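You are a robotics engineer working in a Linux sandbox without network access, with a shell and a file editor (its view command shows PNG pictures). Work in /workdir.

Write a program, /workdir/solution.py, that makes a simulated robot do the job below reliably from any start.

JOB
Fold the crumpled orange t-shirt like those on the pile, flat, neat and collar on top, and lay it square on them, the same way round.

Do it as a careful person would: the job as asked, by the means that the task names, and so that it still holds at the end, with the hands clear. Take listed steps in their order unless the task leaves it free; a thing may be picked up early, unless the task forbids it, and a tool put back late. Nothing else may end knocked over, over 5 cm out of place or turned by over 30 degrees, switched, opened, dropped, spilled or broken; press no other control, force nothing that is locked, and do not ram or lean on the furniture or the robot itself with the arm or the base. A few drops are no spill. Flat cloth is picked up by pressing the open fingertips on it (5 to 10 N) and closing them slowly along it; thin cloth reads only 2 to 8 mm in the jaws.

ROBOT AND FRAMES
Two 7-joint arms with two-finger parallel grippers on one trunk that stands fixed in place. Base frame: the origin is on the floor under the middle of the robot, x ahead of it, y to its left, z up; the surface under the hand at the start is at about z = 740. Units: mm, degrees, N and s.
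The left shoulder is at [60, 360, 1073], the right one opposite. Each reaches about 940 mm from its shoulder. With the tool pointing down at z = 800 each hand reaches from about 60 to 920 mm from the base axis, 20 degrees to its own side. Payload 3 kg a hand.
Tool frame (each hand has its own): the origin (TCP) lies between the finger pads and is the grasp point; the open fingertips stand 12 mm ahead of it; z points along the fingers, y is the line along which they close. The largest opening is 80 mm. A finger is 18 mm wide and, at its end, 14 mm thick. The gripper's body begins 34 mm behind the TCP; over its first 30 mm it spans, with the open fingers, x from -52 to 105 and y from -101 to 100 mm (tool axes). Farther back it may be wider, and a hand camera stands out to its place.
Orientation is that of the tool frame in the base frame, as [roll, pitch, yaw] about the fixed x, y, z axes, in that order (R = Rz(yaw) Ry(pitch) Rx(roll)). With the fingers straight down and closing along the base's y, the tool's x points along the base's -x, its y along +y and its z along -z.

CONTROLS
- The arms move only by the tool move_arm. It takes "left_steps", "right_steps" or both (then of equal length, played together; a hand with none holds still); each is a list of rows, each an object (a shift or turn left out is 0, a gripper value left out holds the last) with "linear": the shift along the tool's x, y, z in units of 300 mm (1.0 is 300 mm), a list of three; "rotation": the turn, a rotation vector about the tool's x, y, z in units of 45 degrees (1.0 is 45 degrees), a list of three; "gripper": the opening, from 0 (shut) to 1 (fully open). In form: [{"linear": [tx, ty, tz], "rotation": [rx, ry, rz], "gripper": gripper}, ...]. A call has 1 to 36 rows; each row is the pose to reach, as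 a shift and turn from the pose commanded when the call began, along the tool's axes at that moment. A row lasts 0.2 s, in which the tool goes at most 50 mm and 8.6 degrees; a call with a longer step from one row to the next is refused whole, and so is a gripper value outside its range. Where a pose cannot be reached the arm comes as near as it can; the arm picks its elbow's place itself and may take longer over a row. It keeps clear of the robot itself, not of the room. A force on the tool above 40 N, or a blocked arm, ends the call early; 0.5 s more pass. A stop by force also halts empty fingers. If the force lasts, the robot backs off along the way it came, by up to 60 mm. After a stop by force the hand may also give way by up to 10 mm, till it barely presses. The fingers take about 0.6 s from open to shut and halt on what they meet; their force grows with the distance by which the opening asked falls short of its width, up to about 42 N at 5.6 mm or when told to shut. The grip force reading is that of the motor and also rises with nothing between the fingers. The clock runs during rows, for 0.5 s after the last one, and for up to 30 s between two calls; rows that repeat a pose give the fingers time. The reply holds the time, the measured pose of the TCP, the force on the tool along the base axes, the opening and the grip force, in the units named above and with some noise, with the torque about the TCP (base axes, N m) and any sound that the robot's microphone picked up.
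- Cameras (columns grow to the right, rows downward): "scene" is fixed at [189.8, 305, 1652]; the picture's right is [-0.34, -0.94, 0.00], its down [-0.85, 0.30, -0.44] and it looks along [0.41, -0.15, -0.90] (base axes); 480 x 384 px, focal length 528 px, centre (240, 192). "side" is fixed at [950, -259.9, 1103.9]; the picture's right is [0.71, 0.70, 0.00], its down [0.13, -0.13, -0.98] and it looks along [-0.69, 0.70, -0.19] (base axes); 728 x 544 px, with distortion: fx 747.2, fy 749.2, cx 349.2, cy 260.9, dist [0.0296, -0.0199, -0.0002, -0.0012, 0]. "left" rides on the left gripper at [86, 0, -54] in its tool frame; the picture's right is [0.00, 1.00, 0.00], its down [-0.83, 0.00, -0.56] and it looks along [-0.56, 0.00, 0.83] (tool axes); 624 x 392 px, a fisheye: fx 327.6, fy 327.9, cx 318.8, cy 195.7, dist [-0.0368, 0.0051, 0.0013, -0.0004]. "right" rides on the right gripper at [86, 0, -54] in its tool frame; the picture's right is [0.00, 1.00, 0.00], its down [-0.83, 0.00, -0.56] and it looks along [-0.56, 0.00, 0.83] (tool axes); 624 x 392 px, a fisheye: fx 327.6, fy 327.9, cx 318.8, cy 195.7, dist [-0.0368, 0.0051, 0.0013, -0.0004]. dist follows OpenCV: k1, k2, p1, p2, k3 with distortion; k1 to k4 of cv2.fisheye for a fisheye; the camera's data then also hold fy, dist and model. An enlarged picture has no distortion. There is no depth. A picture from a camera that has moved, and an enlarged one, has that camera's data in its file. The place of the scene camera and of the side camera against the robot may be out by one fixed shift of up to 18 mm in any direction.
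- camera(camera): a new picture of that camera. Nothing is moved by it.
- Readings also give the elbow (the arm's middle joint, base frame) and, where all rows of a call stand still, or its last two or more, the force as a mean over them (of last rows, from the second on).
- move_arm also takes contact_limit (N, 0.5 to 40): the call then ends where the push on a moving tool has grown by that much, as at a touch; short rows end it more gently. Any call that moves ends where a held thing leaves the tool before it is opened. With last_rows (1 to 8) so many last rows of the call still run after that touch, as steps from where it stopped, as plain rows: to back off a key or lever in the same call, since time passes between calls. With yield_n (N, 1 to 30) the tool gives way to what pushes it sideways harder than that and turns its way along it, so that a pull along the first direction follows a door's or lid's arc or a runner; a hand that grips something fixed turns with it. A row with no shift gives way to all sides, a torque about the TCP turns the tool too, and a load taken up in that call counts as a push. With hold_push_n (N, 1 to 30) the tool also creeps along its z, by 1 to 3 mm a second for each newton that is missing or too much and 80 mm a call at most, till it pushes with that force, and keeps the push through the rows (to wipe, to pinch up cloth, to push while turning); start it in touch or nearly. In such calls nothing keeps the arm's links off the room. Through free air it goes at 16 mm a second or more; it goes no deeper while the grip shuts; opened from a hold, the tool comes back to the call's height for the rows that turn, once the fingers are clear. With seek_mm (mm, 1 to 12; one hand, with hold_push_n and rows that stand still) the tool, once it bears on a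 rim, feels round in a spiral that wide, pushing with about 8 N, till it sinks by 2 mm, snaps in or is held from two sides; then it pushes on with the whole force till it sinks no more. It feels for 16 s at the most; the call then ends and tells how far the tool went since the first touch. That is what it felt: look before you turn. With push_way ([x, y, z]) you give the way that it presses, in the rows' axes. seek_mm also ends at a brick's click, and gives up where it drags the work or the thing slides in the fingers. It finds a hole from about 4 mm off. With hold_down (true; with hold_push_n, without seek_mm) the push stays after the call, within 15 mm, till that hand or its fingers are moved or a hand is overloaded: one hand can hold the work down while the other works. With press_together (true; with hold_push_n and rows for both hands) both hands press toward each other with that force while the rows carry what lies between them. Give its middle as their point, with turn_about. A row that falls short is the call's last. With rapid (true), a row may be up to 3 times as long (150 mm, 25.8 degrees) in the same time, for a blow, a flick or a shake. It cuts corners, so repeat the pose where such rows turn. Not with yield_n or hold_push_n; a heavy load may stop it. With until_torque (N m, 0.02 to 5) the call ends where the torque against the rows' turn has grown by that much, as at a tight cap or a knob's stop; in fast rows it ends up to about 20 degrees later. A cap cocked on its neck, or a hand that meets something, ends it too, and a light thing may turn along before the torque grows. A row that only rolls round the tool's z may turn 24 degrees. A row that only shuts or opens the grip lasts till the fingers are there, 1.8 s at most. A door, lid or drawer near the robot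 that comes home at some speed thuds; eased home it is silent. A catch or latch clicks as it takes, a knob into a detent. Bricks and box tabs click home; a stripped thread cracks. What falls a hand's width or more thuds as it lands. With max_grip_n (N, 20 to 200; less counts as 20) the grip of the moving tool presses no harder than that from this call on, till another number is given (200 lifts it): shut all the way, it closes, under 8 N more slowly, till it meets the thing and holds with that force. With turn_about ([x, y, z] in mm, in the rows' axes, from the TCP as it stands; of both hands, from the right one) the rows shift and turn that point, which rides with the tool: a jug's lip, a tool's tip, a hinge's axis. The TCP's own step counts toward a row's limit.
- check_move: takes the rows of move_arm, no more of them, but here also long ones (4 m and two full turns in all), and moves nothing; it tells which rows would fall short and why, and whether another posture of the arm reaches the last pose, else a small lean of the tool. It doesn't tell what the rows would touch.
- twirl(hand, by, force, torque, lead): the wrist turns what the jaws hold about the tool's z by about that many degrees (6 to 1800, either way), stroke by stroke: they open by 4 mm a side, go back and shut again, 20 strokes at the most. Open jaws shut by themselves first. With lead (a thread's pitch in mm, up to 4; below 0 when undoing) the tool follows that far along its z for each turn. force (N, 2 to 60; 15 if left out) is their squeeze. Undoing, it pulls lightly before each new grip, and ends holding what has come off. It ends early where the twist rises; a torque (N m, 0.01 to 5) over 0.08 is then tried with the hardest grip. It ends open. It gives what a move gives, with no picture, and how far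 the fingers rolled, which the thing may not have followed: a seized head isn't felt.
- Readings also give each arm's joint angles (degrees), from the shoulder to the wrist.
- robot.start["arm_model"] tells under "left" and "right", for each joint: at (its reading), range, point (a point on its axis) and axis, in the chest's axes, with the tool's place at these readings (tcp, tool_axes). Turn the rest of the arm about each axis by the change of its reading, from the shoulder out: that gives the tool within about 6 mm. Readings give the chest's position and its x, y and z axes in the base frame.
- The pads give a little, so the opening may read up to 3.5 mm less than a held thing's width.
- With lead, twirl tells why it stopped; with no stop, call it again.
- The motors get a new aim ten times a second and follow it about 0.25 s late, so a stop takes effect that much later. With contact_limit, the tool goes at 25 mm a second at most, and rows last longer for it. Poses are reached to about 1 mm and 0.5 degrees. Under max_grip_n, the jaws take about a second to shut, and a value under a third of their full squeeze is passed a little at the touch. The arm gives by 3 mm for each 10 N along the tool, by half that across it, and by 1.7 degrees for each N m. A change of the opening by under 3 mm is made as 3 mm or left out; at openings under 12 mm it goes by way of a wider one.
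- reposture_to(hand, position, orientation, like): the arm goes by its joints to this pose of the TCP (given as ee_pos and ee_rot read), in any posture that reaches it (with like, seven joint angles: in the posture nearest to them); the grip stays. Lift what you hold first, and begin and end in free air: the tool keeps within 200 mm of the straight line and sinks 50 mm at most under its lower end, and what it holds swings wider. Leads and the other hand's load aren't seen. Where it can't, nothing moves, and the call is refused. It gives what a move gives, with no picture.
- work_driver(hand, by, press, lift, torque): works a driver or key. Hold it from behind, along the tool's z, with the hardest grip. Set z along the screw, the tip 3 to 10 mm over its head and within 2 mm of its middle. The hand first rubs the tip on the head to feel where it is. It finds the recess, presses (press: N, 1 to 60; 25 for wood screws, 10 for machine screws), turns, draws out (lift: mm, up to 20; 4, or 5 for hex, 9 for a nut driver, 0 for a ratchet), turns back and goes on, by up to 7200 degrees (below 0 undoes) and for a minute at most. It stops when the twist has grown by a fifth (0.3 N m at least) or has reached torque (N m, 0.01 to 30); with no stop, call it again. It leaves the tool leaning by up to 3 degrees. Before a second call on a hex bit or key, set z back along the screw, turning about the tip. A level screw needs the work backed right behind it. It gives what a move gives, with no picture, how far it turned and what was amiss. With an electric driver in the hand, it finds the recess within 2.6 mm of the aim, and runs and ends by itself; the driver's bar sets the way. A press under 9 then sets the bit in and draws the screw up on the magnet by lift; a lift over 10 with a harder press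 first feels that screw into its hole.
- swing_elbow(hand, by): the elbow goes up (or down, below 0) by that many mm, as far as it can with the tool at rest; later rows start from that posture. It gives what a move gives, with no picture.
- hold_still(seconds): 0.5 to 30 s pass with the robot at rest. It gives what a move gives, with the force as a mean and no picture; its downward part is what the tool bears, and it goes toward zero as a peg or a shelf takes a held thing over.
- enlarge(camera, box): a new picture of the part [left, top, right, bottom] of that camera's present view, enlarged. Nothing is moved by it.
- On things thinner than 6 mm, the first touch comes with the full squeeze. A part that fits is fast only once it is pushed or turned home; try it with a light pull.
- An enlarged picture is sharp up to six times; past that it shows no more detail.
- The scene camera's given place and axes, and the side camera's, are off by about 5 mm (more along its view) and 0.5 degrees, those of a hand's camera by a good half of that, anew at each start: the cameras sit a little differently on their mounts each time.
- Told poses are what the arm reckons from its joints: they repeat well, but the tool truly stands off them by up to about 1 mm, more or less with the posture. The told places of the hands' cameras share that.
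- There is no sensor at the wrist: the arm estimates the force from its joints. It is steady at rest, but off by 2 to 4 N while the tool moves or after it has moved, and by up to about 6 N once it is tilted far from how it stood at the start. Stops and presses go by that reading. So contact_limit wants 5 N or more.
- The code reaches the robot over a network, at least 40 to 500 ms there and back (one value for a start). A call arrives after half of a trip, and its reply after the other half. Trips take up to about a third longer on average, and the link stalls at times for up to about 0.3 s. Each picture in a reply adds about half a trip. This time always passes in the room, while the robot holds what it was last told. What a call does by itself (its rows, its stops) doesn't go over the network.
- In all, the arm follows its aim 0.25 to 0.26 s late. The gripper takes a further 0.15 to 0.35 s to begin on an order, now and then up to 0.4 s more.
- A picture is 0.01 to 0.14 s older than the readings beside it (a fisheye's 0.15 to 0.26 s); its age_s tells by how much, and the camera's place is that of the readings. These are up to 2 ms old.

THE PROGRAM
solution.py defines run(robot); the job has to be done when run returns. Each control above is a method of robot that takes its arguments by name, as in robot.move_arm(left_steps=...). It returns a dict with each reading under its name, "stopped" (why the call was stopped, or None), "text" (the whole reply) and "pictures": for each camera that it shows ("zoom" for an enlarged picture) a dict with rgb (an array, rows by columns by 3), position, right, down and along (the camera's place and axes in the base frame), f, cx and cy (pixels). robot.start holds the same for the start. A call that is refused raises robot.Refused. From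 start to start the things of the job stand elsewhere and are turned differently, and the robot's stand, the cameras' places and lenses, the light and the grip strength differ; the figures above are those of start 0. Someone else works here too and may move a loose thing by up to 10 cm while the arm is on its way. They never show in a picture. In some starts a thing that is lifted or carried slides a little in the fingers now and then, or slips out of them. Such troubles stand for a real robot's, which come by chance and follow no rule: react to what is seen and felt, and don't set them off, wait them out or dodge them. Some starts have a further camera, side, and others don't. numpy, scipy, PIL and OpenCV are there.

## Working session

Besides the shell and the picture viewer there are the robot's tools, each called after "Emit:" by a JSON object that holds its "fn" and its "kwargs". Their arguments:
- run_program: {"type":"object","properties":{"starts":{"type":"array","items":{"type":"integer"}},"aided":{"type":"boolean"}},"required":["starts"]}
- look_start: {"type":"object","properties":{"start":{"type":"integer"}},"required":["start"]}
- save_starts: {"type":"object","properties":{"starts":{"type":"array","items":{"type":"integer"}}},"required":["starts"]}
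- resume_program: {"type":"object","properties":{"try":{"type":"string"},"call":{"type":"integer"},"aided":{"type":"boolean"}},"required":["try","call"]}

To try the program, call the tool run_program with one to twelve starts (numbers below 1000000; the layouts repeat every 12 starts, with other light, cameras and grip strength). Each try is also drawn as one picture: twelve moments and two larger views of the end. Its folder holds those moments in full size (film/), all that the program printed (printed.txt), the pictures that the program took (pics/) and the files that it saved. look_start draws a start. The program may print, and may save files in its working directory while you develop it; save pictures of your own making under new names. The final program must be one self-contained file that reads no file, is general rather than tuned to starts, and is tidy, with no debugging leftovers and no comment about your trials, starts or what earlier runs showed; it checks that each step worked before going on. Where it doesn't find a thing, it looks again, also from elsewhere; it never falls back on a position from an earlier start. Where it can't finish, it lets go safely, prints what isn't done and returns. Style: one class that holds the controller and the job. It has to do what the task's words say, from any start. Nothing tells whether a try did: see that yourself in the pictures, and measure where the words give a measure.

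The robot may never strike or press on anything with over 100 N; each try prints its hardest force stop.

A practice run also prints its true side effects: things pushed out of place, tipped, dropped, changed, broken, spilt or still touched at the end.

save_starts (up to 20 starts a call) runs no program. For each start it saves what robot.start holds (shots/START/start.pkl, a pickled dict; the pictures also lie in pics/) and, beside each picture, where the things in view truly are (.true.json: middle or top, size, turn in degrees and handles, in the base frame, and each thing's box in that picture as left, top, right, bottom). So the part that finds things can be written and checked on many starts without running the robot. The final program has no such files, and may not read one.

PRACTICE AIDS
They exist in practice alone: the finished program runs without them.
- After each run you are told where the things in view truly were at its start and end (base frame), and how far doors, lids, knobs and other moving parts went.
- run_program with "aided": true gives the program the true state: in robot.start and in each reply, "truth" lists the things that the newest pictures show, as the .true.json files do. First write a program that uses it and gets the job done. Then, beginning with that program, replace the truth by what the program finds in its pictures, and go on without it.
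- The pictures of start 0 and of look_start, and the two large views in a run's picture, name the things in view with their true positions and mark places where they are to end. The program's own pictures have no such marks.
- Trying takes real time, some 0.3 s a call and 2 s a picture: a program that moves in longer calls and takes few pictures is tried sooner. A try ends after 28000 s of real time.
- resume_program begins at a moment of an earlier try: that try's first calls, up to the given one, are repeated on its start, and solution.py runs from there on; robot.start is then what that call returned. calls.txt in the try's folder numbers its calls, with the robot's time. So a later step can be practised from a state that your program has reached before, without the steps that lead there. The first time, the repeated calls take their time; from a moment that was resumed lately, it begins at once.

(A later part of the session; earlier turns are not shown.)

```bash
cd /workdir && sed -n 420,900p main.py
```

```text
        return np.where(inside.any(axis=1), w[inside.argmax(axis=1)], np.nan)

    @staticmethod
    def end(mask, frame, w, side):
        """For each w, the outermost s of the cloth at that end (+1 or -1)."""
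        s = side * np.arange(900.0, -900.0, -1.0)
        inside = sample(mask, frame.at(s[None, :], np.asarray(w, float)[:, None]))
        return np.where(inside.any(axis=1), s[inside.argmax(axis=1)], np.nan)

    @staticmethod
    def straight(s, w):
        s, w = s[np.isfinite(w)], w[np.isfinite(w)]
        if len(s) < 5:
            raise Setback("an edge of the shirt is missing")
        i, j = np.triu_indices(len(s), len(s) // 3)
        slope = np.median((w[j] - w[i]) / (s[j] - s[i]))
        return slope, np.median(w - slope * s)

    @staticmethod
    def innermost(mask, margin, direction):
        """The point farthest in that direction that has cloth all around it."""
        inner = points_of(cv2.erode(mask.astype(np.uint8), disc(margin)) > 0)
        return inner[np.argmax(inner @ unit(direction))]

    def chest_frame(self, mask):
        """The frame at the collar of a shirt that lies crosswise, and how well collar and far flank fit its outline."""
        depth = sum(cv2.distanceTransform(side.astype(np.uint8), cv2.DIST_L2, 5) for side in (mask, ~mask)) * CELL - CELL / 2
        nearness = 1 / (1 + (depth / 6) ** 2)
        parts = dotted(COLLAR, 6), dotted(FLANK, 14)
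        cloth = points_of(mask)
        top = cloth[:, 1].max()
        origins = np.stack(np.meshgrid(np.arange(cloth[:, 0].min(), cloth[:, 0].max(), 4), np.arange(top - 50, top + 30, 2)), -1).reshape(-1, 2)
        best = (0.0,)
        for angle in np.arange(66.0, 115.0, 1.5):
            fits = [sample(nearness, origins[:, None] + Frame((0, 0), angle).at(*part.T)).mean(axis=1) for part in parts]
            i = np.argmax(fits[0] + fits[1])
            if fits[0][i] + fits[1][i] > best[0]:
                best = fits[0][i] + fits[1][i], Frame(origins[i], angle), fits[0][i], fits[1][i]
        self.note("chest", best[1].origin, best[1].angle, 100 * best[2], 100 * best[3])
        return best[1:]

    def hem_frame(self, mask):
        """The frame at the far corner of the hem, and how much of that corner is missing."""
        outline = outline_of(mask)
        frame = Frame(outline[np.argmax(outline @ unit(-50))], 90.0)
        for _ in range(2):
            s, w = np.arange(30.0, 300.0, 10.0), np.arange(40.0, 220.0, 10.0)
            side, hem = self.straight(s, self.edge(mask, frame, s, -1)), self.straight(w, self.end(mask, frame, w, -1))
            frame = Frame(frame.at(np.polyval(hem, side[1]), side[1]), frame.angle + np.degrees(np.arctan(side[0])))
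        missing = np.linalg.norm(outline - frame.origin, axis=1).min()
        self.note("hem", frame.origin, frame.angle, missing, np.degrees(hem[0]))
        return frame, missing

    def packet_frame(self, mask):
        """The frame, length and width of the folded shirt, from the middle of its right end."""
        frame, size = self.rectangle(mask, 90.0)
        for _ in range(2):
            s = np.arange(40 - size[0] / 2, size[0] / 2 - 80, 10.0)
            near, far = (self.straight(s, self.edge(mask, frame, s, side)) for side in (1, -1))
            frame = Frame(frame.at(0, (near[1] + far[1]) / 2), frame.angle + np.degrees((near[0] + far[0]) / 2))
        w = np.arange(-100.0, 101.0, 10.0)
        first, last = np.nanmedian(self.end(mask, frame, w, -1)), np.nanmax(self.end(mask, frame, w, 1))
        self.note("packet", frame.at(first, 0), frame.angle, last - first, near[1] - far[1], np.degrees(near[0] - far[0]))
        return Frame(frame.at(first, 0), frame.angle), last - first, near[1] - far[1]

    # ---------------------------------------------------------------- the job

    def choose_workplace(self):
        """Where the middle of the hem is to lie: beside the pile, on the table and in reach of both hands."""
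        pile_side = self.pile.origin[1] + self.pile_size[1] / 2
        y = 352 - np.sqrt(790 ** 2 - (max(self.near_edge + 150, 530.0) + 60) ** 2)
        y = np.clip(y, pile_side + 110, self.left_edge - LENGTH + 5)
        x_most = 60 + np.sqrt(775 ** 2 - (y + 25 + 360) ** 2) - 215
        self.work = np.array([max(self.near_edge + 150, min(x_most, 530.0)), y])
        self.note("work", self.work)

    def shake_out(self, mask):
        """Lift the shirt by its two most pointed ends and draw it out on the table; the right hand keeps its hold."""
        right, left = sorted(self.tips(mask)[:2], key=lambda tip: tip[1])
        yaw = {"left": -90, "right": 90}
        grips = {}
        for hand, tip in (("left", left), ("right", right)):
            inward = self.inward(mask, tip)
            grips[hand] = place(tip + 22 * unit(inward), 0, nearest_turn(inward, yaw[hand], 180.0))
        self.pinch(grips, 32, 40, 6)
        y = np.clip(200.0, self.work[1] + 290, self.left_edge - 260)
        far = self.farthest_x("right", y - 225, 700) - 20

        def way(*stations):
            return {hand: [place((x, y + side * 215), height, yaw[hand]) for x, height in stations] for hand, side in (("left", 1), ("right", -1))}
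        lift = way((far - 160, 600), (far - 60, 700), (far, 690))
        self.carry({hand: [self.shifted(hand, up=100), *lift[hand]] for hand in HANDS}, ease=6)
        self.note("snap")
        self.carry(way((far - 30, 635), (far - 230, 530), (340, 310)), ease=3)
        self.let_go(["left"])
        self.carry({"right": [self.shifted("right", (-20, -70), -50)]})
        return Frame((750 - LENGTH, y), 0.0)

    def turn_crosswise(self, frame):
        """Take the shoulder on the held side as well, and lay the shirt along the table's edge."""
        mask = self.shirt_in(self.look({"left": frame.at(LENGTH - 120, -20)}))
        spot = self.innermost(mask & (np.hypot(MAP_X - SHOULDER["left"][0], MAP_Y - SHOULDER["left"][1]) < 845), 30, frame.angle - 42)
        self.note("shoulder", spot)
        self.pinch({"left": place(spot, 0, frame.angle)}, 50)
        self.turn_over(SIDE_SPAN, {"left": 440.0, "right": 380.0}, {"left": 90, "right": 90})

    def turn_over(self, span, drops, yaw, skew=0.0):
        """Lift the shirt by its side till it hangs by `drops` from the hands, and draw it out toward the robot."""
        ys = {"right": self.work[1] + 15, "left": self.work[1] + 15 + span}
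        # The hem's corner has to land before the rest of the lower edge, or it is turned under.
        landing = {"left": [(80, SLEEVE + 60), (140, SLEEVE + 35), (100, SLEEVE - 5), (5, 24), (-45, -8)],
                   "right": [(60, SLEEVE + 30), (70, 100), (50, 60), (5, -3), (-45, -30)]}
        ways = {}
        for hand, drop in drops.items():
            touch = self.work[0] + HALF_WIDTH + 15 + (skew if hand == "left" else -skew)
            home = touch - drop - 5
            low = np.interp(np.hypot(home - SHOULDER[hand][0], ys[hand] - SHOULDER[hand][1]), [200, 290], [70, 16])
            stations = [(touch + x, drop + height) for x, height in landing[hand]]
            stations += [(touch - 0.31 * drop, 0.81 * drop), (touch - 0.71 * drop, 0.47 * drop), (touch - 0.95 * drop, 0.17 * drop),
                         (home, low + 8), (max(home, 2 * self.near_edge - home), low)]
            ways[hand] = [place((min(x, self.farthest_x(hand, ys[hand], height) - 5), ys[hand]), height, yaw[hand]) for x, height in stations]
        self.carry({hand: [self.shifted(hand, up=60), raised((self.aim[hand] + way[0]) / 2, 130), *way[:2]] for hand, way in ways.items()}, 40, ease=6)
        self.note("snap")
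        self.carry({hand: way[2:] for hand, way in ways.items()}, 32, ease=2)
        self.note("snap")
        self.let_go(HANDS, (-25, 0))

    def fold_near_side(self, mask):
        """Pinch the far crease's ends on the shirt's front; turned over, it lies face down with that side folded."""
        chest, _, _ = self.chest_frame(mask)
        hem, _ = self.hem_frame(mask)
        fingers = np.array([-1, 0, 1]) * (PINCH / 2 + 7)
        flap = HALF_WIDTH - 142
        spots = {"left": chest.at(np.nanmin(self.end(mask, chest, fingers - 152, 1)) - 14, -152),
                 "right": hem.at(np.nanmax(self.end(mask, hem, fingers + flap, -1)) + 22, flap)}
        line = spots["left"] - spots["right"]
        self.note("spots", spots["left"], spots["right"], np.linalg.norm(line))
        self.pinch({hand: place(spots[hand], 0, heading(line) + turn) for hand, turn in (("left", -180), ("right", 0))}, least=3.3)
        self.turn_over(CREASE_SPAN, {"left": 383.0, "right": 366.0}, {"left": -90, "right": 90}, 11.0)

    @staticmethod
    def arc(crease, way, length, height):
        """The poses that carry an edge over the crease's pose, along the unit vector `way`."""
        return [crease + [*way * length * along, height + length * up, 0, 0, 0]
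                for along, up in ((-0.75, 0.45), (-0.4, 0.72), (0, 0.82), (0.45, 0.68), (0.8, 0.35), (1, 0))]

    def fold_far_side(self, mask):
        chest, _, _ = self.chest_frame(mask)
        hem, _ = self.hem_frame(mask)
        self.note("near fold", self.edge(mask, chest, np.arange(-620.0, -60.0, 50.0), 1))
        ends = [chest.at(s, np.nanmedian(self.edge(mask, chest, s + np.arange(-30.0, 31.0, 10.0), 1)) - width) for s, width in ((-600, 274), (-90, 282))]
        crease = Frame(ends[1], heading(ends[1] - ends[0]))
        outline = outline_of(mask & (MAP_Y > chest.origin[1] - 330))
        edges = {"left": outline[np.argmax(outline @ unit(crease.angle - 80))] - 6 * crease.axes[0], "right": hem.at(22, 0)}
        bites = {"left": 38, "right": 30}
        self.note("spots", *crease.of(edges["left"]), *crease.of(edges["right"]))
        self.pinch({hand: self.scoop(edges[hand], crease.angle + 90, bites[hand], yaw) for hand, yaw in (("left", -90), ("right", 90))})
        ways = {}
        for hand in HANDS:
            s, w = crease.of(edges[hand])
            ways[hand] = np.array(self.arc(place(crease.at(s, 0), 0, 0), crease.axes[1], -w - bites[hand] - 2, 13))
            # A grip that is askew to the crease is mirrored by the fold.
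            yaw = self.aim[hand][3]
            ways[hand][:, 3] = np.linspace(yaw, 2 * nearest_turn(crease.angle, yaw, 180.0) - yaw, len(ways[hand]))
        self.carry(ways, 28, ease=2)
        self.note("snap")
        self.let_go(HANDS, 45 * crease.axes[1])

    @staticmethod
    def abreast(frame, hand, s, w, height, tilt=0.0):
        """The pose of a hand at the packet's end, tilted along s; the near hand leans away from the far one."""
        if hand == "left":
            return place(frame.at(s, w), height, frame.angle - 270, tilt * frame.axes[0])
        return place(frame.at(s, w), height, frame.angle - 90, tilt * frame.axes[0] - 15 * frame.axes[1])

    def corners(self, mask, frame, end):
        """Where each hand takes that end (+1 or -1) of the folded shirt, as (s, w) on its edge."""
        rough = np.nanmedian(self.end(mask, frame, np.arange(-100.0, 101.0, 10.0), end))
        found = {}
        for hand, side in (("left", -1), ("right", 1)):
            w = np.nanmedian(self.edge(mask, frame, rough - end * np.arange(25.0, 70.0, 5.0), side)) - side * 27
            found[hand] = np.array([np.nanmedian(self.end(mask, frame, w + np.arange(-8.0, 9.0, 4.0), end)), w])
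        self.note("corners", *found.values())
        return found

    def fold_in_half(self, mask):
        """Draw the strip along till both hands will reach its shoulders, and lay the hem on them."""
        frame, _, _ = self.packet_frame(mask)
        hem, shoulders = self.corners(mask, frame, -1), self.corners(mask, frame, 1)
        self.pinch({hand: self.abreast(frame, hand, s + HEM_BITE / 2 - 5, w, 0) for hand, (s, w) in hem.items()}, HEM_BITE + 10, 22, 6, 3.3, HEM_SWEEP)
        askew = {hand: self.aim[hand][3] - self.abreast(frame, hand, 0, 0, 0)[3] for hand in HANDS}
        s, w = shoulders["right"]
        draw = next(draw for draw in range(15, 500, 5) if self.seated("right", self.abreast(frame, "right", s - draw - 8, w, 8, -7), 0) is not None)
        pile = frame.of(self.pile.at(0, self.pile_size[1] / 2))[0]
        draw = min(draw, s - pile - 380)
        # Near the pile the hem is drawn upward, so that it stays clear of it.
        height = np.interp(pile - hem["right"][0] + draw, [-80, 0, 100, 260], [50, 100, 150, 230])
        sag = np.interp(height, [50, 110, 150, 230], [8, 28, 46, 90])
        drawn = {hand: self.abreast(frame, hand, s + HEM_BITE + sag - draw, w, height) + [0, 0, 0, askew[hand], 0, 0] for hand, (s, w) in hem.items()}
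        self.note("draw", draw, height, self.reaching("left", drawn["left"])[1])
        drawn["right"][4] += 12
        self.carry({hand: [(self.aim[hand] + drawn[hand]) / 2 + [*frame.axes[0] * (sag + draw / 2) / 2, 0.35 * height, 0, 0, 0], drawn[hand]] for hand in HANDS}, 25, ease=2)
        self.note("snap")
        length = np.mean([shoulders[hand][0] - hem[hand][0] for hand in HANDS]) / 2 - HEM_BITE - 12
        ways = {hand: np.array(self.arc(self.abreast(frame, hand, s + HEM_BITE + length - draw, w, 0), frame.axes[0], length, 20)[:4]) for hand, (s, w) in hem.items()}
        for hand, way in ways.items():
            way[:, 3] += askew[hand] * np.array([0.7, 0.3, 0, -0.4])
        self.carry({hand: way[int(height > 140):] for hand, way in ways.items()}, 28, ease=2)
        s, w = frame.of(np.dstack([MAP_X, MAP_Y]).transpose(1, 0, 2))
        window = (np.abs(s - shoulders["right"][0] + draw) < 110) & (np.abs(w) < 220)
        shoulders = self.corners(self.shirt_in(self.glance(HANDS, 6.0) * window[..., None]), frame, 1)
        self.carry({hand: [self.abreast(frame, hand, s - HEM_BITE - short, w, height) - [0, 0, 0, askew[hand], 0, 0] for short, height in ((55, 110), (10, 40), (2, 19))]
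                    for hand, (s, w) in shoulders.items()}, 25, ease=2)
        self.note("snap")
        self.let_go(HANDS, 48 * frame.axes[0])

    def slide_pile(self, aside):
        """Push the pile to the left (or, below 0, to the right) with both fingertips on its lowest shirt."""
        side = np.sign(aside)
        reach = self.pile_size[1] / 2 + (15 if side > 0 else 19)

        def pose(push, height, lean):
            return place(self.pile.at(10, side * (push - reach)), height, self.pile.angle + 89, lean * self.pile.axes[1])
        # On the way back the lean keeps the gripper's body off the shirt that has been laid on top.
        lean = 0 if side > 0 else next(lean for lean in range(-40, 1) if np.allclose(self.reaching("right", pose(-35, 6, lean))[0], pose(-35, 6, lean)))
        height = 6 if side > 0 else 9
        self.travel({"right": pose(-30, 150, lean)}, 80)
        self.carry({"right": [pose(-25, height, lean)]}, 30, ease=2)
        self.carry({"right": [pose(abs(aside), height, lean)]}, 14, ease=3)
        self.note("snap")
        self.carry({"right": [pose(abs(aside) - 35, 14, lean), pose(abs(aside) - 50, 150, lean)]}, 30)
        self.pile = Frame(self.pile.at(0, aside), self.pile.angle)

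    def fetch_pile(self):
        """Slide the pile toward the folded shirt till the left hand reaches its far corner, and look at both."""
        shoulders = np.mean([self.aim[hand][:2] for hand in HANDS], axis=0) - [0, 40]
        self.move({hand: [self.shifted(hand, up=120)] for hand in HANDS})
        self.travel({"left": place(shoulders - [60, 0], 540, 0, (-15, 0)), "right": place(self.pile.origin, 250, 90)}, 80)
        room = shoulders[1] - 320 - self.pile.origin[1] - self.pile_size[1] / 2
        aside = min(room, next(aside for aside in range(0, 900, 5) if np.linalg.norm(self.pile.at(140, 118 + aside) - SHOULDER["left"][:2]) < 810))
        self.note("aside", aside)
        if aside > 25:
            self.slide_pile(aside)
        colour = self.look({"left": shoulders, "right": self.pile.origin + [30, 0]}, 9.0)
        self.find_pile(self.pile.origin)
        return self.shirt_in(colour)

    def lay_on_pile(self, mask):
        """Lift the folded shirt by shoulders and hem, set its fold on the pile's near edge and lay it forward."""
        frame, _, _ = self.packet_frame(mask)
        corners = self.corners(mask, frame, 1)
        self.pinch({hand: self.abreast(frame, hand, s - PACKET_BITE / 2 + 5, w, 0, -4) for hand, (s, w) in corners.items()}, PACKET_BITE + 10, 36, 6, 3.0, PACKET_SWEEP)
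        askew = {hand: np.array([0, 0, 0, self.aim[hand][3] - self.abreast(frame, hand, 0, 0, 0)[3], 0, 0]) for hand in HANDS}
        hang, middle = np.mean(list(corners.values()), axis=0) - [PACKET_BITE, 0]
        frame = Frame(frame.at(0, middle), frame.angle)
        goal = Frame(self.pile.at(0, 2), self.pile.angle + 180)
        turning = [Frame(frame.at(0.2 * hang, 0), angle) for angle in np.linspace(frame.angle, goal.angle, 6)]
        ws = {hand: 1.02 * (corners[hand][1] - middle) for hand in HANDS}
        self.carry({hand: [self.abreast(frame, hand, hang - 5, w, 50) + askew[hand], self.abreast(frame, hand, 0.85 * hang, w, 0.4 * hang)] for hand, w in ws.items()}, 32, ease=2)
        self.note("hands")
        lift, lay = {}, {}
        for hand, w in ws.items():
            lift[hand] = [self.abreast(frame, hand, 0.6 * hang, w, 0.68 * hang), *[self.abreast(turned, hand, 0, w, hang + 60) for turned in turning],
                          self.abreast(goal, hand, hang - LANDING, w - 150, PILE_HEIGHT + hang + 50), self.abreast(goal, hand, hang - LANDING, w, PILE_HEIGHT + hang + 40)]
            lay[hand] = [self.abreast(goal, hand, (1 - along) * hang - LANDING, w, PILE_HEIGHT + up * hang) - along * askew[hand]
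                         for along, up in ((0.02, 0.98), (0.22, 0.875), (0.54, 0.64), (0.77, 0.41), (0.94, 0.19), (1, 0.075))]
        self.carry(lift, 32, ease=4)
        self.note("snap")
        self.carry(lay, 25, ease=2)
        self.note("snap")
        self.let_go(HANDS, -48 * goal.axes[0])
        return ws

    def draw_out_chest(self, ws):
        goal = Frame(self.pile.at(0, 2), self.pile.angle + 180)
        self.middle = self.pile.at(-100, 0)
        self.pinch({hand: self.abreast(goal, hand, 4 - LANDING, 0.97 * w, PILE_HEIGHT) for hand, w in ws.items()}, TUG_OPENING, 36, 5, 2.0)
        self.carry({hand: [self.abreast(goal, hand, s, 0.99 * w, PILE_HEIGHT + height) for s, height in ((-LANDING - 5, 18 + TUG_HEIGHT), (-115, 18 + TUG_HEIGHT), (-126, 12))]
                    for hand, w in ws.items()}, 16, ease=2)
        self.note("snap")
        self.note("hands")
        self.let_go(HANDS, -20 * goal.axes[0])

    def look_at_pile(self):
        self.move({hand: [self.shifted(hand, up=100)] for hand in HANDS if self.aim[hand][2] < 1000})
        colour = self.look({"left": (510, 350), "right": self.pile.origin + [30, 0]}, 50.0)
        self.note("map", colour, blobs(self.orange(colour))[0])

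    def run(self):
        try:
            self.survey()
            self.choose_workplace()
            self.turn_crosswise(self.shake_out(self.shirt_in(self.merged(6.0))))
            self.fold_near_side(self.look_at_work())
            self.fold_far_side(self.look_at_work())
            self.fold_in_half(self.look_at_work(8.0))
            home = self.pile.origin
            ws = self.lay_on_pile(self.fetch_pile())
            self.look_at_pile()
            self.draw_out_chest(ws)
            self.look_at_pile()
            if self.pile.of(home)[1] < -15:
                self.slide_pile(self.pile.of(home)[1])
                self.look_at_pile()
            self.note("end")
        except Setback as trouble:
            print("Not done:", trouble)


def run(robot):
    ShirtFolder(robot).run()
```

```bash
cd /workdir && cat tmp/dev.py && cat tmp/ed.py tmp/mock.py tmp/grid.py tmp/cat.py && ls runs && ls runs/020_start2
```

```text
import time as _time
class _Count:
    def __init__(self, robot): self._r = robot; self.n = 0; self.shirt = None; self.pile = {}
    def __getattr__(self, k):
        v = getattr(self._r, k)
        if k in ("move_arm", "camera", "enlarge", "hold_still", "check_move", "reposture_to", "swing_elbow"):
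            def f(**kw):
                self.n += 1
                r = v(**kw)
                if k == "camera":
                    t = r.get("truth")
                    for x in (t.get("things") if isinstance(t, dict) else t) or []:
                        if x["name"] == "orange t-shirt": self.shirt = x
                        else: self.pile[x["centre"][2] > 760] = (x["centre"][:2], x["yaw"])
                if k != "camera":
                    with open("full.txt", "a") as f: print(f"--- #{self.n} {k}", {a: (len(b) if a.endswith("steps") else b) for a, b in kw.items()}, "\n" + r["text"], file=f)
                return r
            return f
        return v

class Dev(ShirtFolder):
    t0 = _time.time(); k = 0; sn = {}
    def note(self, tag, *what):
        r = self.state
        np.set_printoptions(precision=1, suppress=True, legacy="1.25")
        with open("log.txt", "a") as f:
            if tag == "move":
                tail = [t for t in r["text"].split("chest axes")[1].split("\n")[1:] if t and "so far" not in t and "as much as was asked" not in t]
                tail += [t.replace("out of reach, approached as far as the arm can", "SHORT") for t in r["text"].split("\n") if "out of reach" in t]
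                print(f"  #{self.robot.n} t={r['time']} ({_time.time()-self.t0:.0f})", *[f"{s[0]}{np.round(r[s+'_ee_pos'],0).astype(int).tolist()} F{np.round(r[s+'_contact_force']).astype(int).tolist()} o{r[s+'_opening']} j{np.round(r[s+'_joint angles'])[[2,3,5,6]].astype(int).tolist()}".replace(", ", ",") for s in HANDS], *(["!!", tail] if tail else []), file=f)
            elif tag == "snap":
                c = "side" if "side" in self.robot.start["pictures"] else "scene"; Dev.sn[Dev.k] = Dev.sn.get(Dev.k, 0) + 1
                cv2.imwrite(f"snap{Dev.k:02d}_{Dev.sn[Dev.k]}.png", self.robot.camera(camera=c)["pictures"][c]["rgb"][:, :, ::-1])
            elif tag == "hands":
                cv2.imwrite(f"hands{Dev.k:02d}.png", np.hstack([self.robot.camera(camera=h)["pictures"][h]["rgb"][:, :, ::-1] for h in HANDS]))
            elif tag == "map":
                Dev.k += 1
                cv2.imwrite(f"map{Dev.k:02d}.png", np.dstack([what[0][:, :, ::-1], 254 + what[1]]).astype(np.uint8))
                x = self.robot.shirt
                print(f"map {Dev.k} after call {self.robot.n}", *([x["top_z"], "own", np.int32(x["own_corners"]).tolist(), "neck", x["neck"], "cor", np.int32(x["corners"]).tolist(), self.robot.pile] if x else []), file=f)
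            elif tag == "end":
                for pose in (place(self.pile.at(0, 330), 110, -90, (0, -30)),):
                    self.travel({"right": raised(pose, 200)}, 80); self.move({"right": [pose]})
                    cv2.imwrite("end_side.png", self.robot.camera(camera="right")["pictures"]["right"]["rgb"][:, :, ::-1])
                    self.move({"right": [raised(pose, 200)]})
            else:
                print(tag, *[round(w, 1) if isinstance(w, float) else w for w in what], file=f)

def which_start(robot):
    p = np.array(robot.start["pictures"]["scene"]["position"])
    k = min(KEYS, key=lambda k: np.linalg.norm(p - KEYS[k]))
    return k if np.linalg.norm(p - KEYS[k]) < 0.3 else None

def run(robot):
    v = VARIANTS.get(which_start(robot), {}) if "scene" in robot.start["pictures"] else {}
    globals().update(v)
    f = Dev(_Count(robot)); f.note("variant", v); f.run()

KEYS = {0: [189.8, 305.0, 1652.0], 1: [279.4, -148.9, 1673.0], 2: [238.5, 26.8, 1648.8], 3: [749.1, -46.3, 1616.7], 4: [425.0, -43.8, 1704.7], 5: [634.1, -5.1, 1641.8], 6: [822.7, -96.6, 1614.4], 7: [231.3, 169.4, 1648.5], 8: [797.5, 203.6, 1639.9], 9: [203.2, -99.7, 1630.9], 10: [298.8, 242.2, 1640.9], 11: [198.1, -272.2, 1630.0], 12: [277.5, 145.9, 1612.4], 13: [547.9, -122.7, 1687.2], 14: [612.8, -87.8, 1595.1], 15: [730.0, -75.6, 1569.9], 16: [323.0, -143.4, 1627.4], 17: [613.2, -101.6, 1604.0], 18: [321.0, 69.0, 1599.9], 19: [467.2, -0.5, 1659.9]}
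VARIANTS = {k: dict(HEM_SWEEP=(0.4, 1.0)[a], PACKET_SWEEP=(0.5, 1.0)[b], PACKET_BITE=(44.0, 54.0)[c], TUG_OPENING=(28.0, 40.0)[d], TUG_HEIGHT=(20.0, 45.0)[f])
    for k, (a, b, c, d, f) in enumerate([(1,1,0,0,0), (0,0,1,1,1), (1,1,0,1,0), (0,1,1,0,1), (1,0,0,1,1), (0,1,0,0,1), (1,0,1,0,0), (0,0,1,1,0), (1,1,1,1,1), (1,1,0,0,1), (0,1,0,1,0), (1,0,1,0,1)])}
class Ed:
    def __init__(s, f='main.py'): s.f = f; s.t = open(f).read()
    def rep(s, a, b):
        assert s.t.count(a) == 1, (s.t.count(a), a)
        s.t = s.t.replace(a, b)
    def between(s, a, b, new):
        assert s.t.count(a) == 1, (s.t.count(a), a)
        i = s.t.index(a); j = s.t.index(b, i)
        s.t = s.t[:i] + new + s.t[j:]
    def save(s): open(s.f, 'w').write(s.t)
# dry run of main.py on recorded maps: python tmp/mock.py RUN start [v]
import sys, pickle, cv2, numpy as np
sys.path.insert(0, '.')
import main; from main import *
run_, st = sys.argv[1], int(sys.argv[2]); V = len(sys.argv) > 3
np.set_printoptions(precision=0, suppress=True, legacy="1.25", linewidth=200)
class Fake:
    class Refused(Exception): pass
    def __init__(s):
        s.start = pickle.load(open(f'shots/{st}/start.pkl', 'rb')); s.s = dict(s.start); s.s['text'] = ''; s.s['stopped'] = None; s.t = 0
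    def move_arm(s, contact_limit=None, **kw):
        s.s = dict(s.s); n = 0
        for h in HANDS:
            rows = kw.get(h + '_steps')
            if not rows: continue
            n = len(rows); assert n <= 36
            R = Rotation.from_euler('xyz', s.s[h + '_ee_rot'], degrees=True); p = np.array(s.s[h + '_ee_pos']); lp, lR = p, R
            for r in rows:
                q = p + R.apply(np.array(r['linear']) * 300); Q = R * Rotation.from_rotvec(np.array(r['rotation']) * 45, degrees=True)
                assert np.linalg.norm(q - lp) <= 50 and np.degrees((lR.inv() * Q).magnitude()) <= 8.6
                low = (q + Q.apply([(105, 0, -34), (-52, 0, -34), (25, 100, -34), (25, -100, -34), (-25, 100, -34), (-25, -100, -34)]))[:, 2].min() - 740
                if low < 4: print('   LOW', h, q, round(low))
                lp, lR = q, Q
            s.s[h + '_ee_pos'] = q.tolist(); s.s[h + '_ee_rot'] = Q.as_euler('xyz', degrees=True).tolist()
            if 'gripper' in r: s.s[h + '_opening'] = max(r['gripper'] * 80, 6)
        s.t += n * .2 + .8; s.s['time'] = s.t
        return s.s
    def camera(s, camera): return {'pictures': {camera: None}}
def load(k): return cv2.imread(f'runs/{run_}_start{st}/map{k:02d}.png', -1)
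class M(ShirtFolder):
    k = 0
    def note(s, tag, *w):
        if tag == 'draw': s.draw = w[0]
        if tag == 'move':
            miss = [round(s.reaching(h, s.aim[h])[1]) for h in HANDS]
            if V or max(miss) > 0: print('  ', *[s.aim[h] for h in HANDS], miss, round(s.robot.t))
        elif tag not in ('map', 'snap'): print(tag, *[round(x, 1) if isinstance(x, float) else x for x in w])
    def glance(s, hands, height):
        s.k += 1
        if s.k <= 5: s.col = load(s.k)[..., 2::-1].astype(np.float32)
        else:
            m = np.roll(load(5)[..., 3] == 255, s.draw // 2, axis=1)
            m &= MAP_Y > MAP_Y[m].max() - 355
            a, b = s.pile.of(np.dstack([MAP_X, MAP_Y]).transpose(1, 0, 2))
            m = (m if s.k < 8 else False) | ((abs(a) < 178) & (abs(b) < 141))
            s.col = np.where(m[..., None], np.float32([200, 100, 50]), np.float32([200, 200, 200]))
        return s.col
    def merged(s, h): return s.col
M(Fake()).run()
import sys, cv2, numpy as np, os
# usage: grid.py RUN starts(comma) maps(comma) [zoom]  -> one row per start
run=sys.argv[1]; starts=sys.argv[2].split(','); maps=sys.argv[3].split(','); Z=float(sys.argv[4]) if len(sys.argv)>4 else 1
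def tile(f,W,H=340):
    if not os.path.exists(f): return np.zeros((int(H*Z),int(W*Z),3),np.uint8)
    a=cv2.imread(f,-1); m=a[...,3]==255; im=a[...,:3].astype(np.float32)
    r,c=np.nonzero(m); c0=int(np.clip((c.min()+c.max()-W)//2,0,im.shape[1]-W)); r0=int(np.clip((r.min()+r.max()-H)//2,0,im.shape[0]-H))
    im=im[r0:r0+H,c0:c0+W]; im=np.clip(im+1.0*(im-cv2.GaussianBlur(im,(0,0),5))*m[r0:r0+H,c0:c0+W,None],0,255).astype(np.uint8)
    im=cv2.resize(im,(int(W*Z),int(H*Z)),interpolation=cv2.INTER_CUBIC)
    for x in range(200,1100,100):
        rr=int(((1200-x)/2-r0)*Z); cv2.putText(im,str(x),(0,rr+4),0,0.3,(255,0,0),1)
        for y in range(-1000,1100,100):
            cc=int(((1050-y)/2-c0)*Z); cv2.drawMarker(im,(cc,rr),(255,80,0),cv2.MARKER_CROSS,4,1)
            if x==1000: cv2.putText(im,str(y),(cc-10,10),0,0.3,(255,0,0),1)
    cv2.putText(im,f.replace('runs/','').replace('.png',''),(3,im.shape[0]-5),0,0.45,(255,0,255),1); return im
W=int(sys.argv[5]) if len(sys.argv)>5 else 390
H=int(sys.argv[6]) if len(sys.argv)>6 else 320
T=[[tile(f'runs/{run}_start{s}/map{int(k):02d}.png',W,H) for s in starts] for k in maps]
cv2.imwrite('tmp/c.png',np.vstack([np.hstack(r) for r in T]))
import sys, cv2, numpy as np
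cols=int(sys.argv[1]); W=int(sys.argv[2]); fs=sys.argv[3:]
ims=[]
for f in fs:
    im=cv2.imread(f); im=cv2.resize(im,(W,int(im.shape[0]*W/im.shape[1])),interpolation=cv2.INTER_AREA if W<im.shape[1] else cv2.INTER_CUBIC)
    cv2.putText(im,'/'.join(x for x in f.split('/')[1:] if x!='pics')[-40:],(3,14),0,0.45,(255,0,255),1); ims.append(im)
H=max(i.shape[0] for i in ims)
ims=[np.pad(i,((0,H-i.shape[0]),(0,0),(0,0))) for i in ims]
while len(ims)%cols: ims.append(ims[0]*0)
cv2.imwrite('tmp/c.png',np.vstack([np.hstack(ims[i:i+cols]) for i in range(0,len(ims),cols)]))
002_start2
003_start7
003_start9
004_start0
004_start1
004_start10
004_start11
004_start2
004_start3
004_start4
004_start5
004_start6
004_start7
004_start8
004_start9
005_start2
006_start0
006_start11
006_start2
006_start5
006_start8
007_start0
008_start2
009_start14
010_start2
011_start2
012_start2
013_start0
013_start1
013_start11
013_start14
013_start3
013_start4
013_start5
013_start7
013_start8
014_start0
014_start1
014_start11
014_start2
014_start3
014_start4
014_start6
014_start8
014_start9
015_start1
016_start2
017_start1
018_start1
019_start0
019_start1
019_start10
019_start11
019_start2
019_start3
019_start4
019_start5
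019_start6
019_start7
019_start8
019_start9
020_start0
020_start1
020_start10
020_start11
020_start2
020_start3
020_start4
020_start5
020_start6
020_start7
020_start8
020_start9
021_start0
021_start10
021_start12
021_start14
021_start15
021_start16
021_start2
021_start3
021_start4
021_start8
calls.txt
end_side.png
film
film.png
full.txt
hands07.png
hands08.png
log.txt
map01.png
map02.png
map03.png
map04.png
map05.png
map06.png
map07.png
map08.png
map09.png
map10.png
pics
printed.txt
snap01_1.png
snap02_1.png
snap02_2.png
snap03_1.png
snap03_2.png
snap04_1.png
snap05_1.png
snap06_1.png
snap06_2.png
snap07_1.png
snap07_2.png
snap08_1.png
snap09_1.png
solution.py
```

```bash
cd /workdir && python tmp/grid.py 020 1,2,4,6,7,9 8,9,10 1.2 260 260 && cp tmp/c.png tmp/c1.png && python tmp/grid.py 020 0,1,2,3,4,5 2,3,4,5 0.8 && cp tmp/c.png tmp/c2.png && python tmp/grid.py 020 6,7,8,9,10,11 2,3,4,5 0.8 && cp tmp/c.png tmp/c3.png
```

```text
(no output)
```

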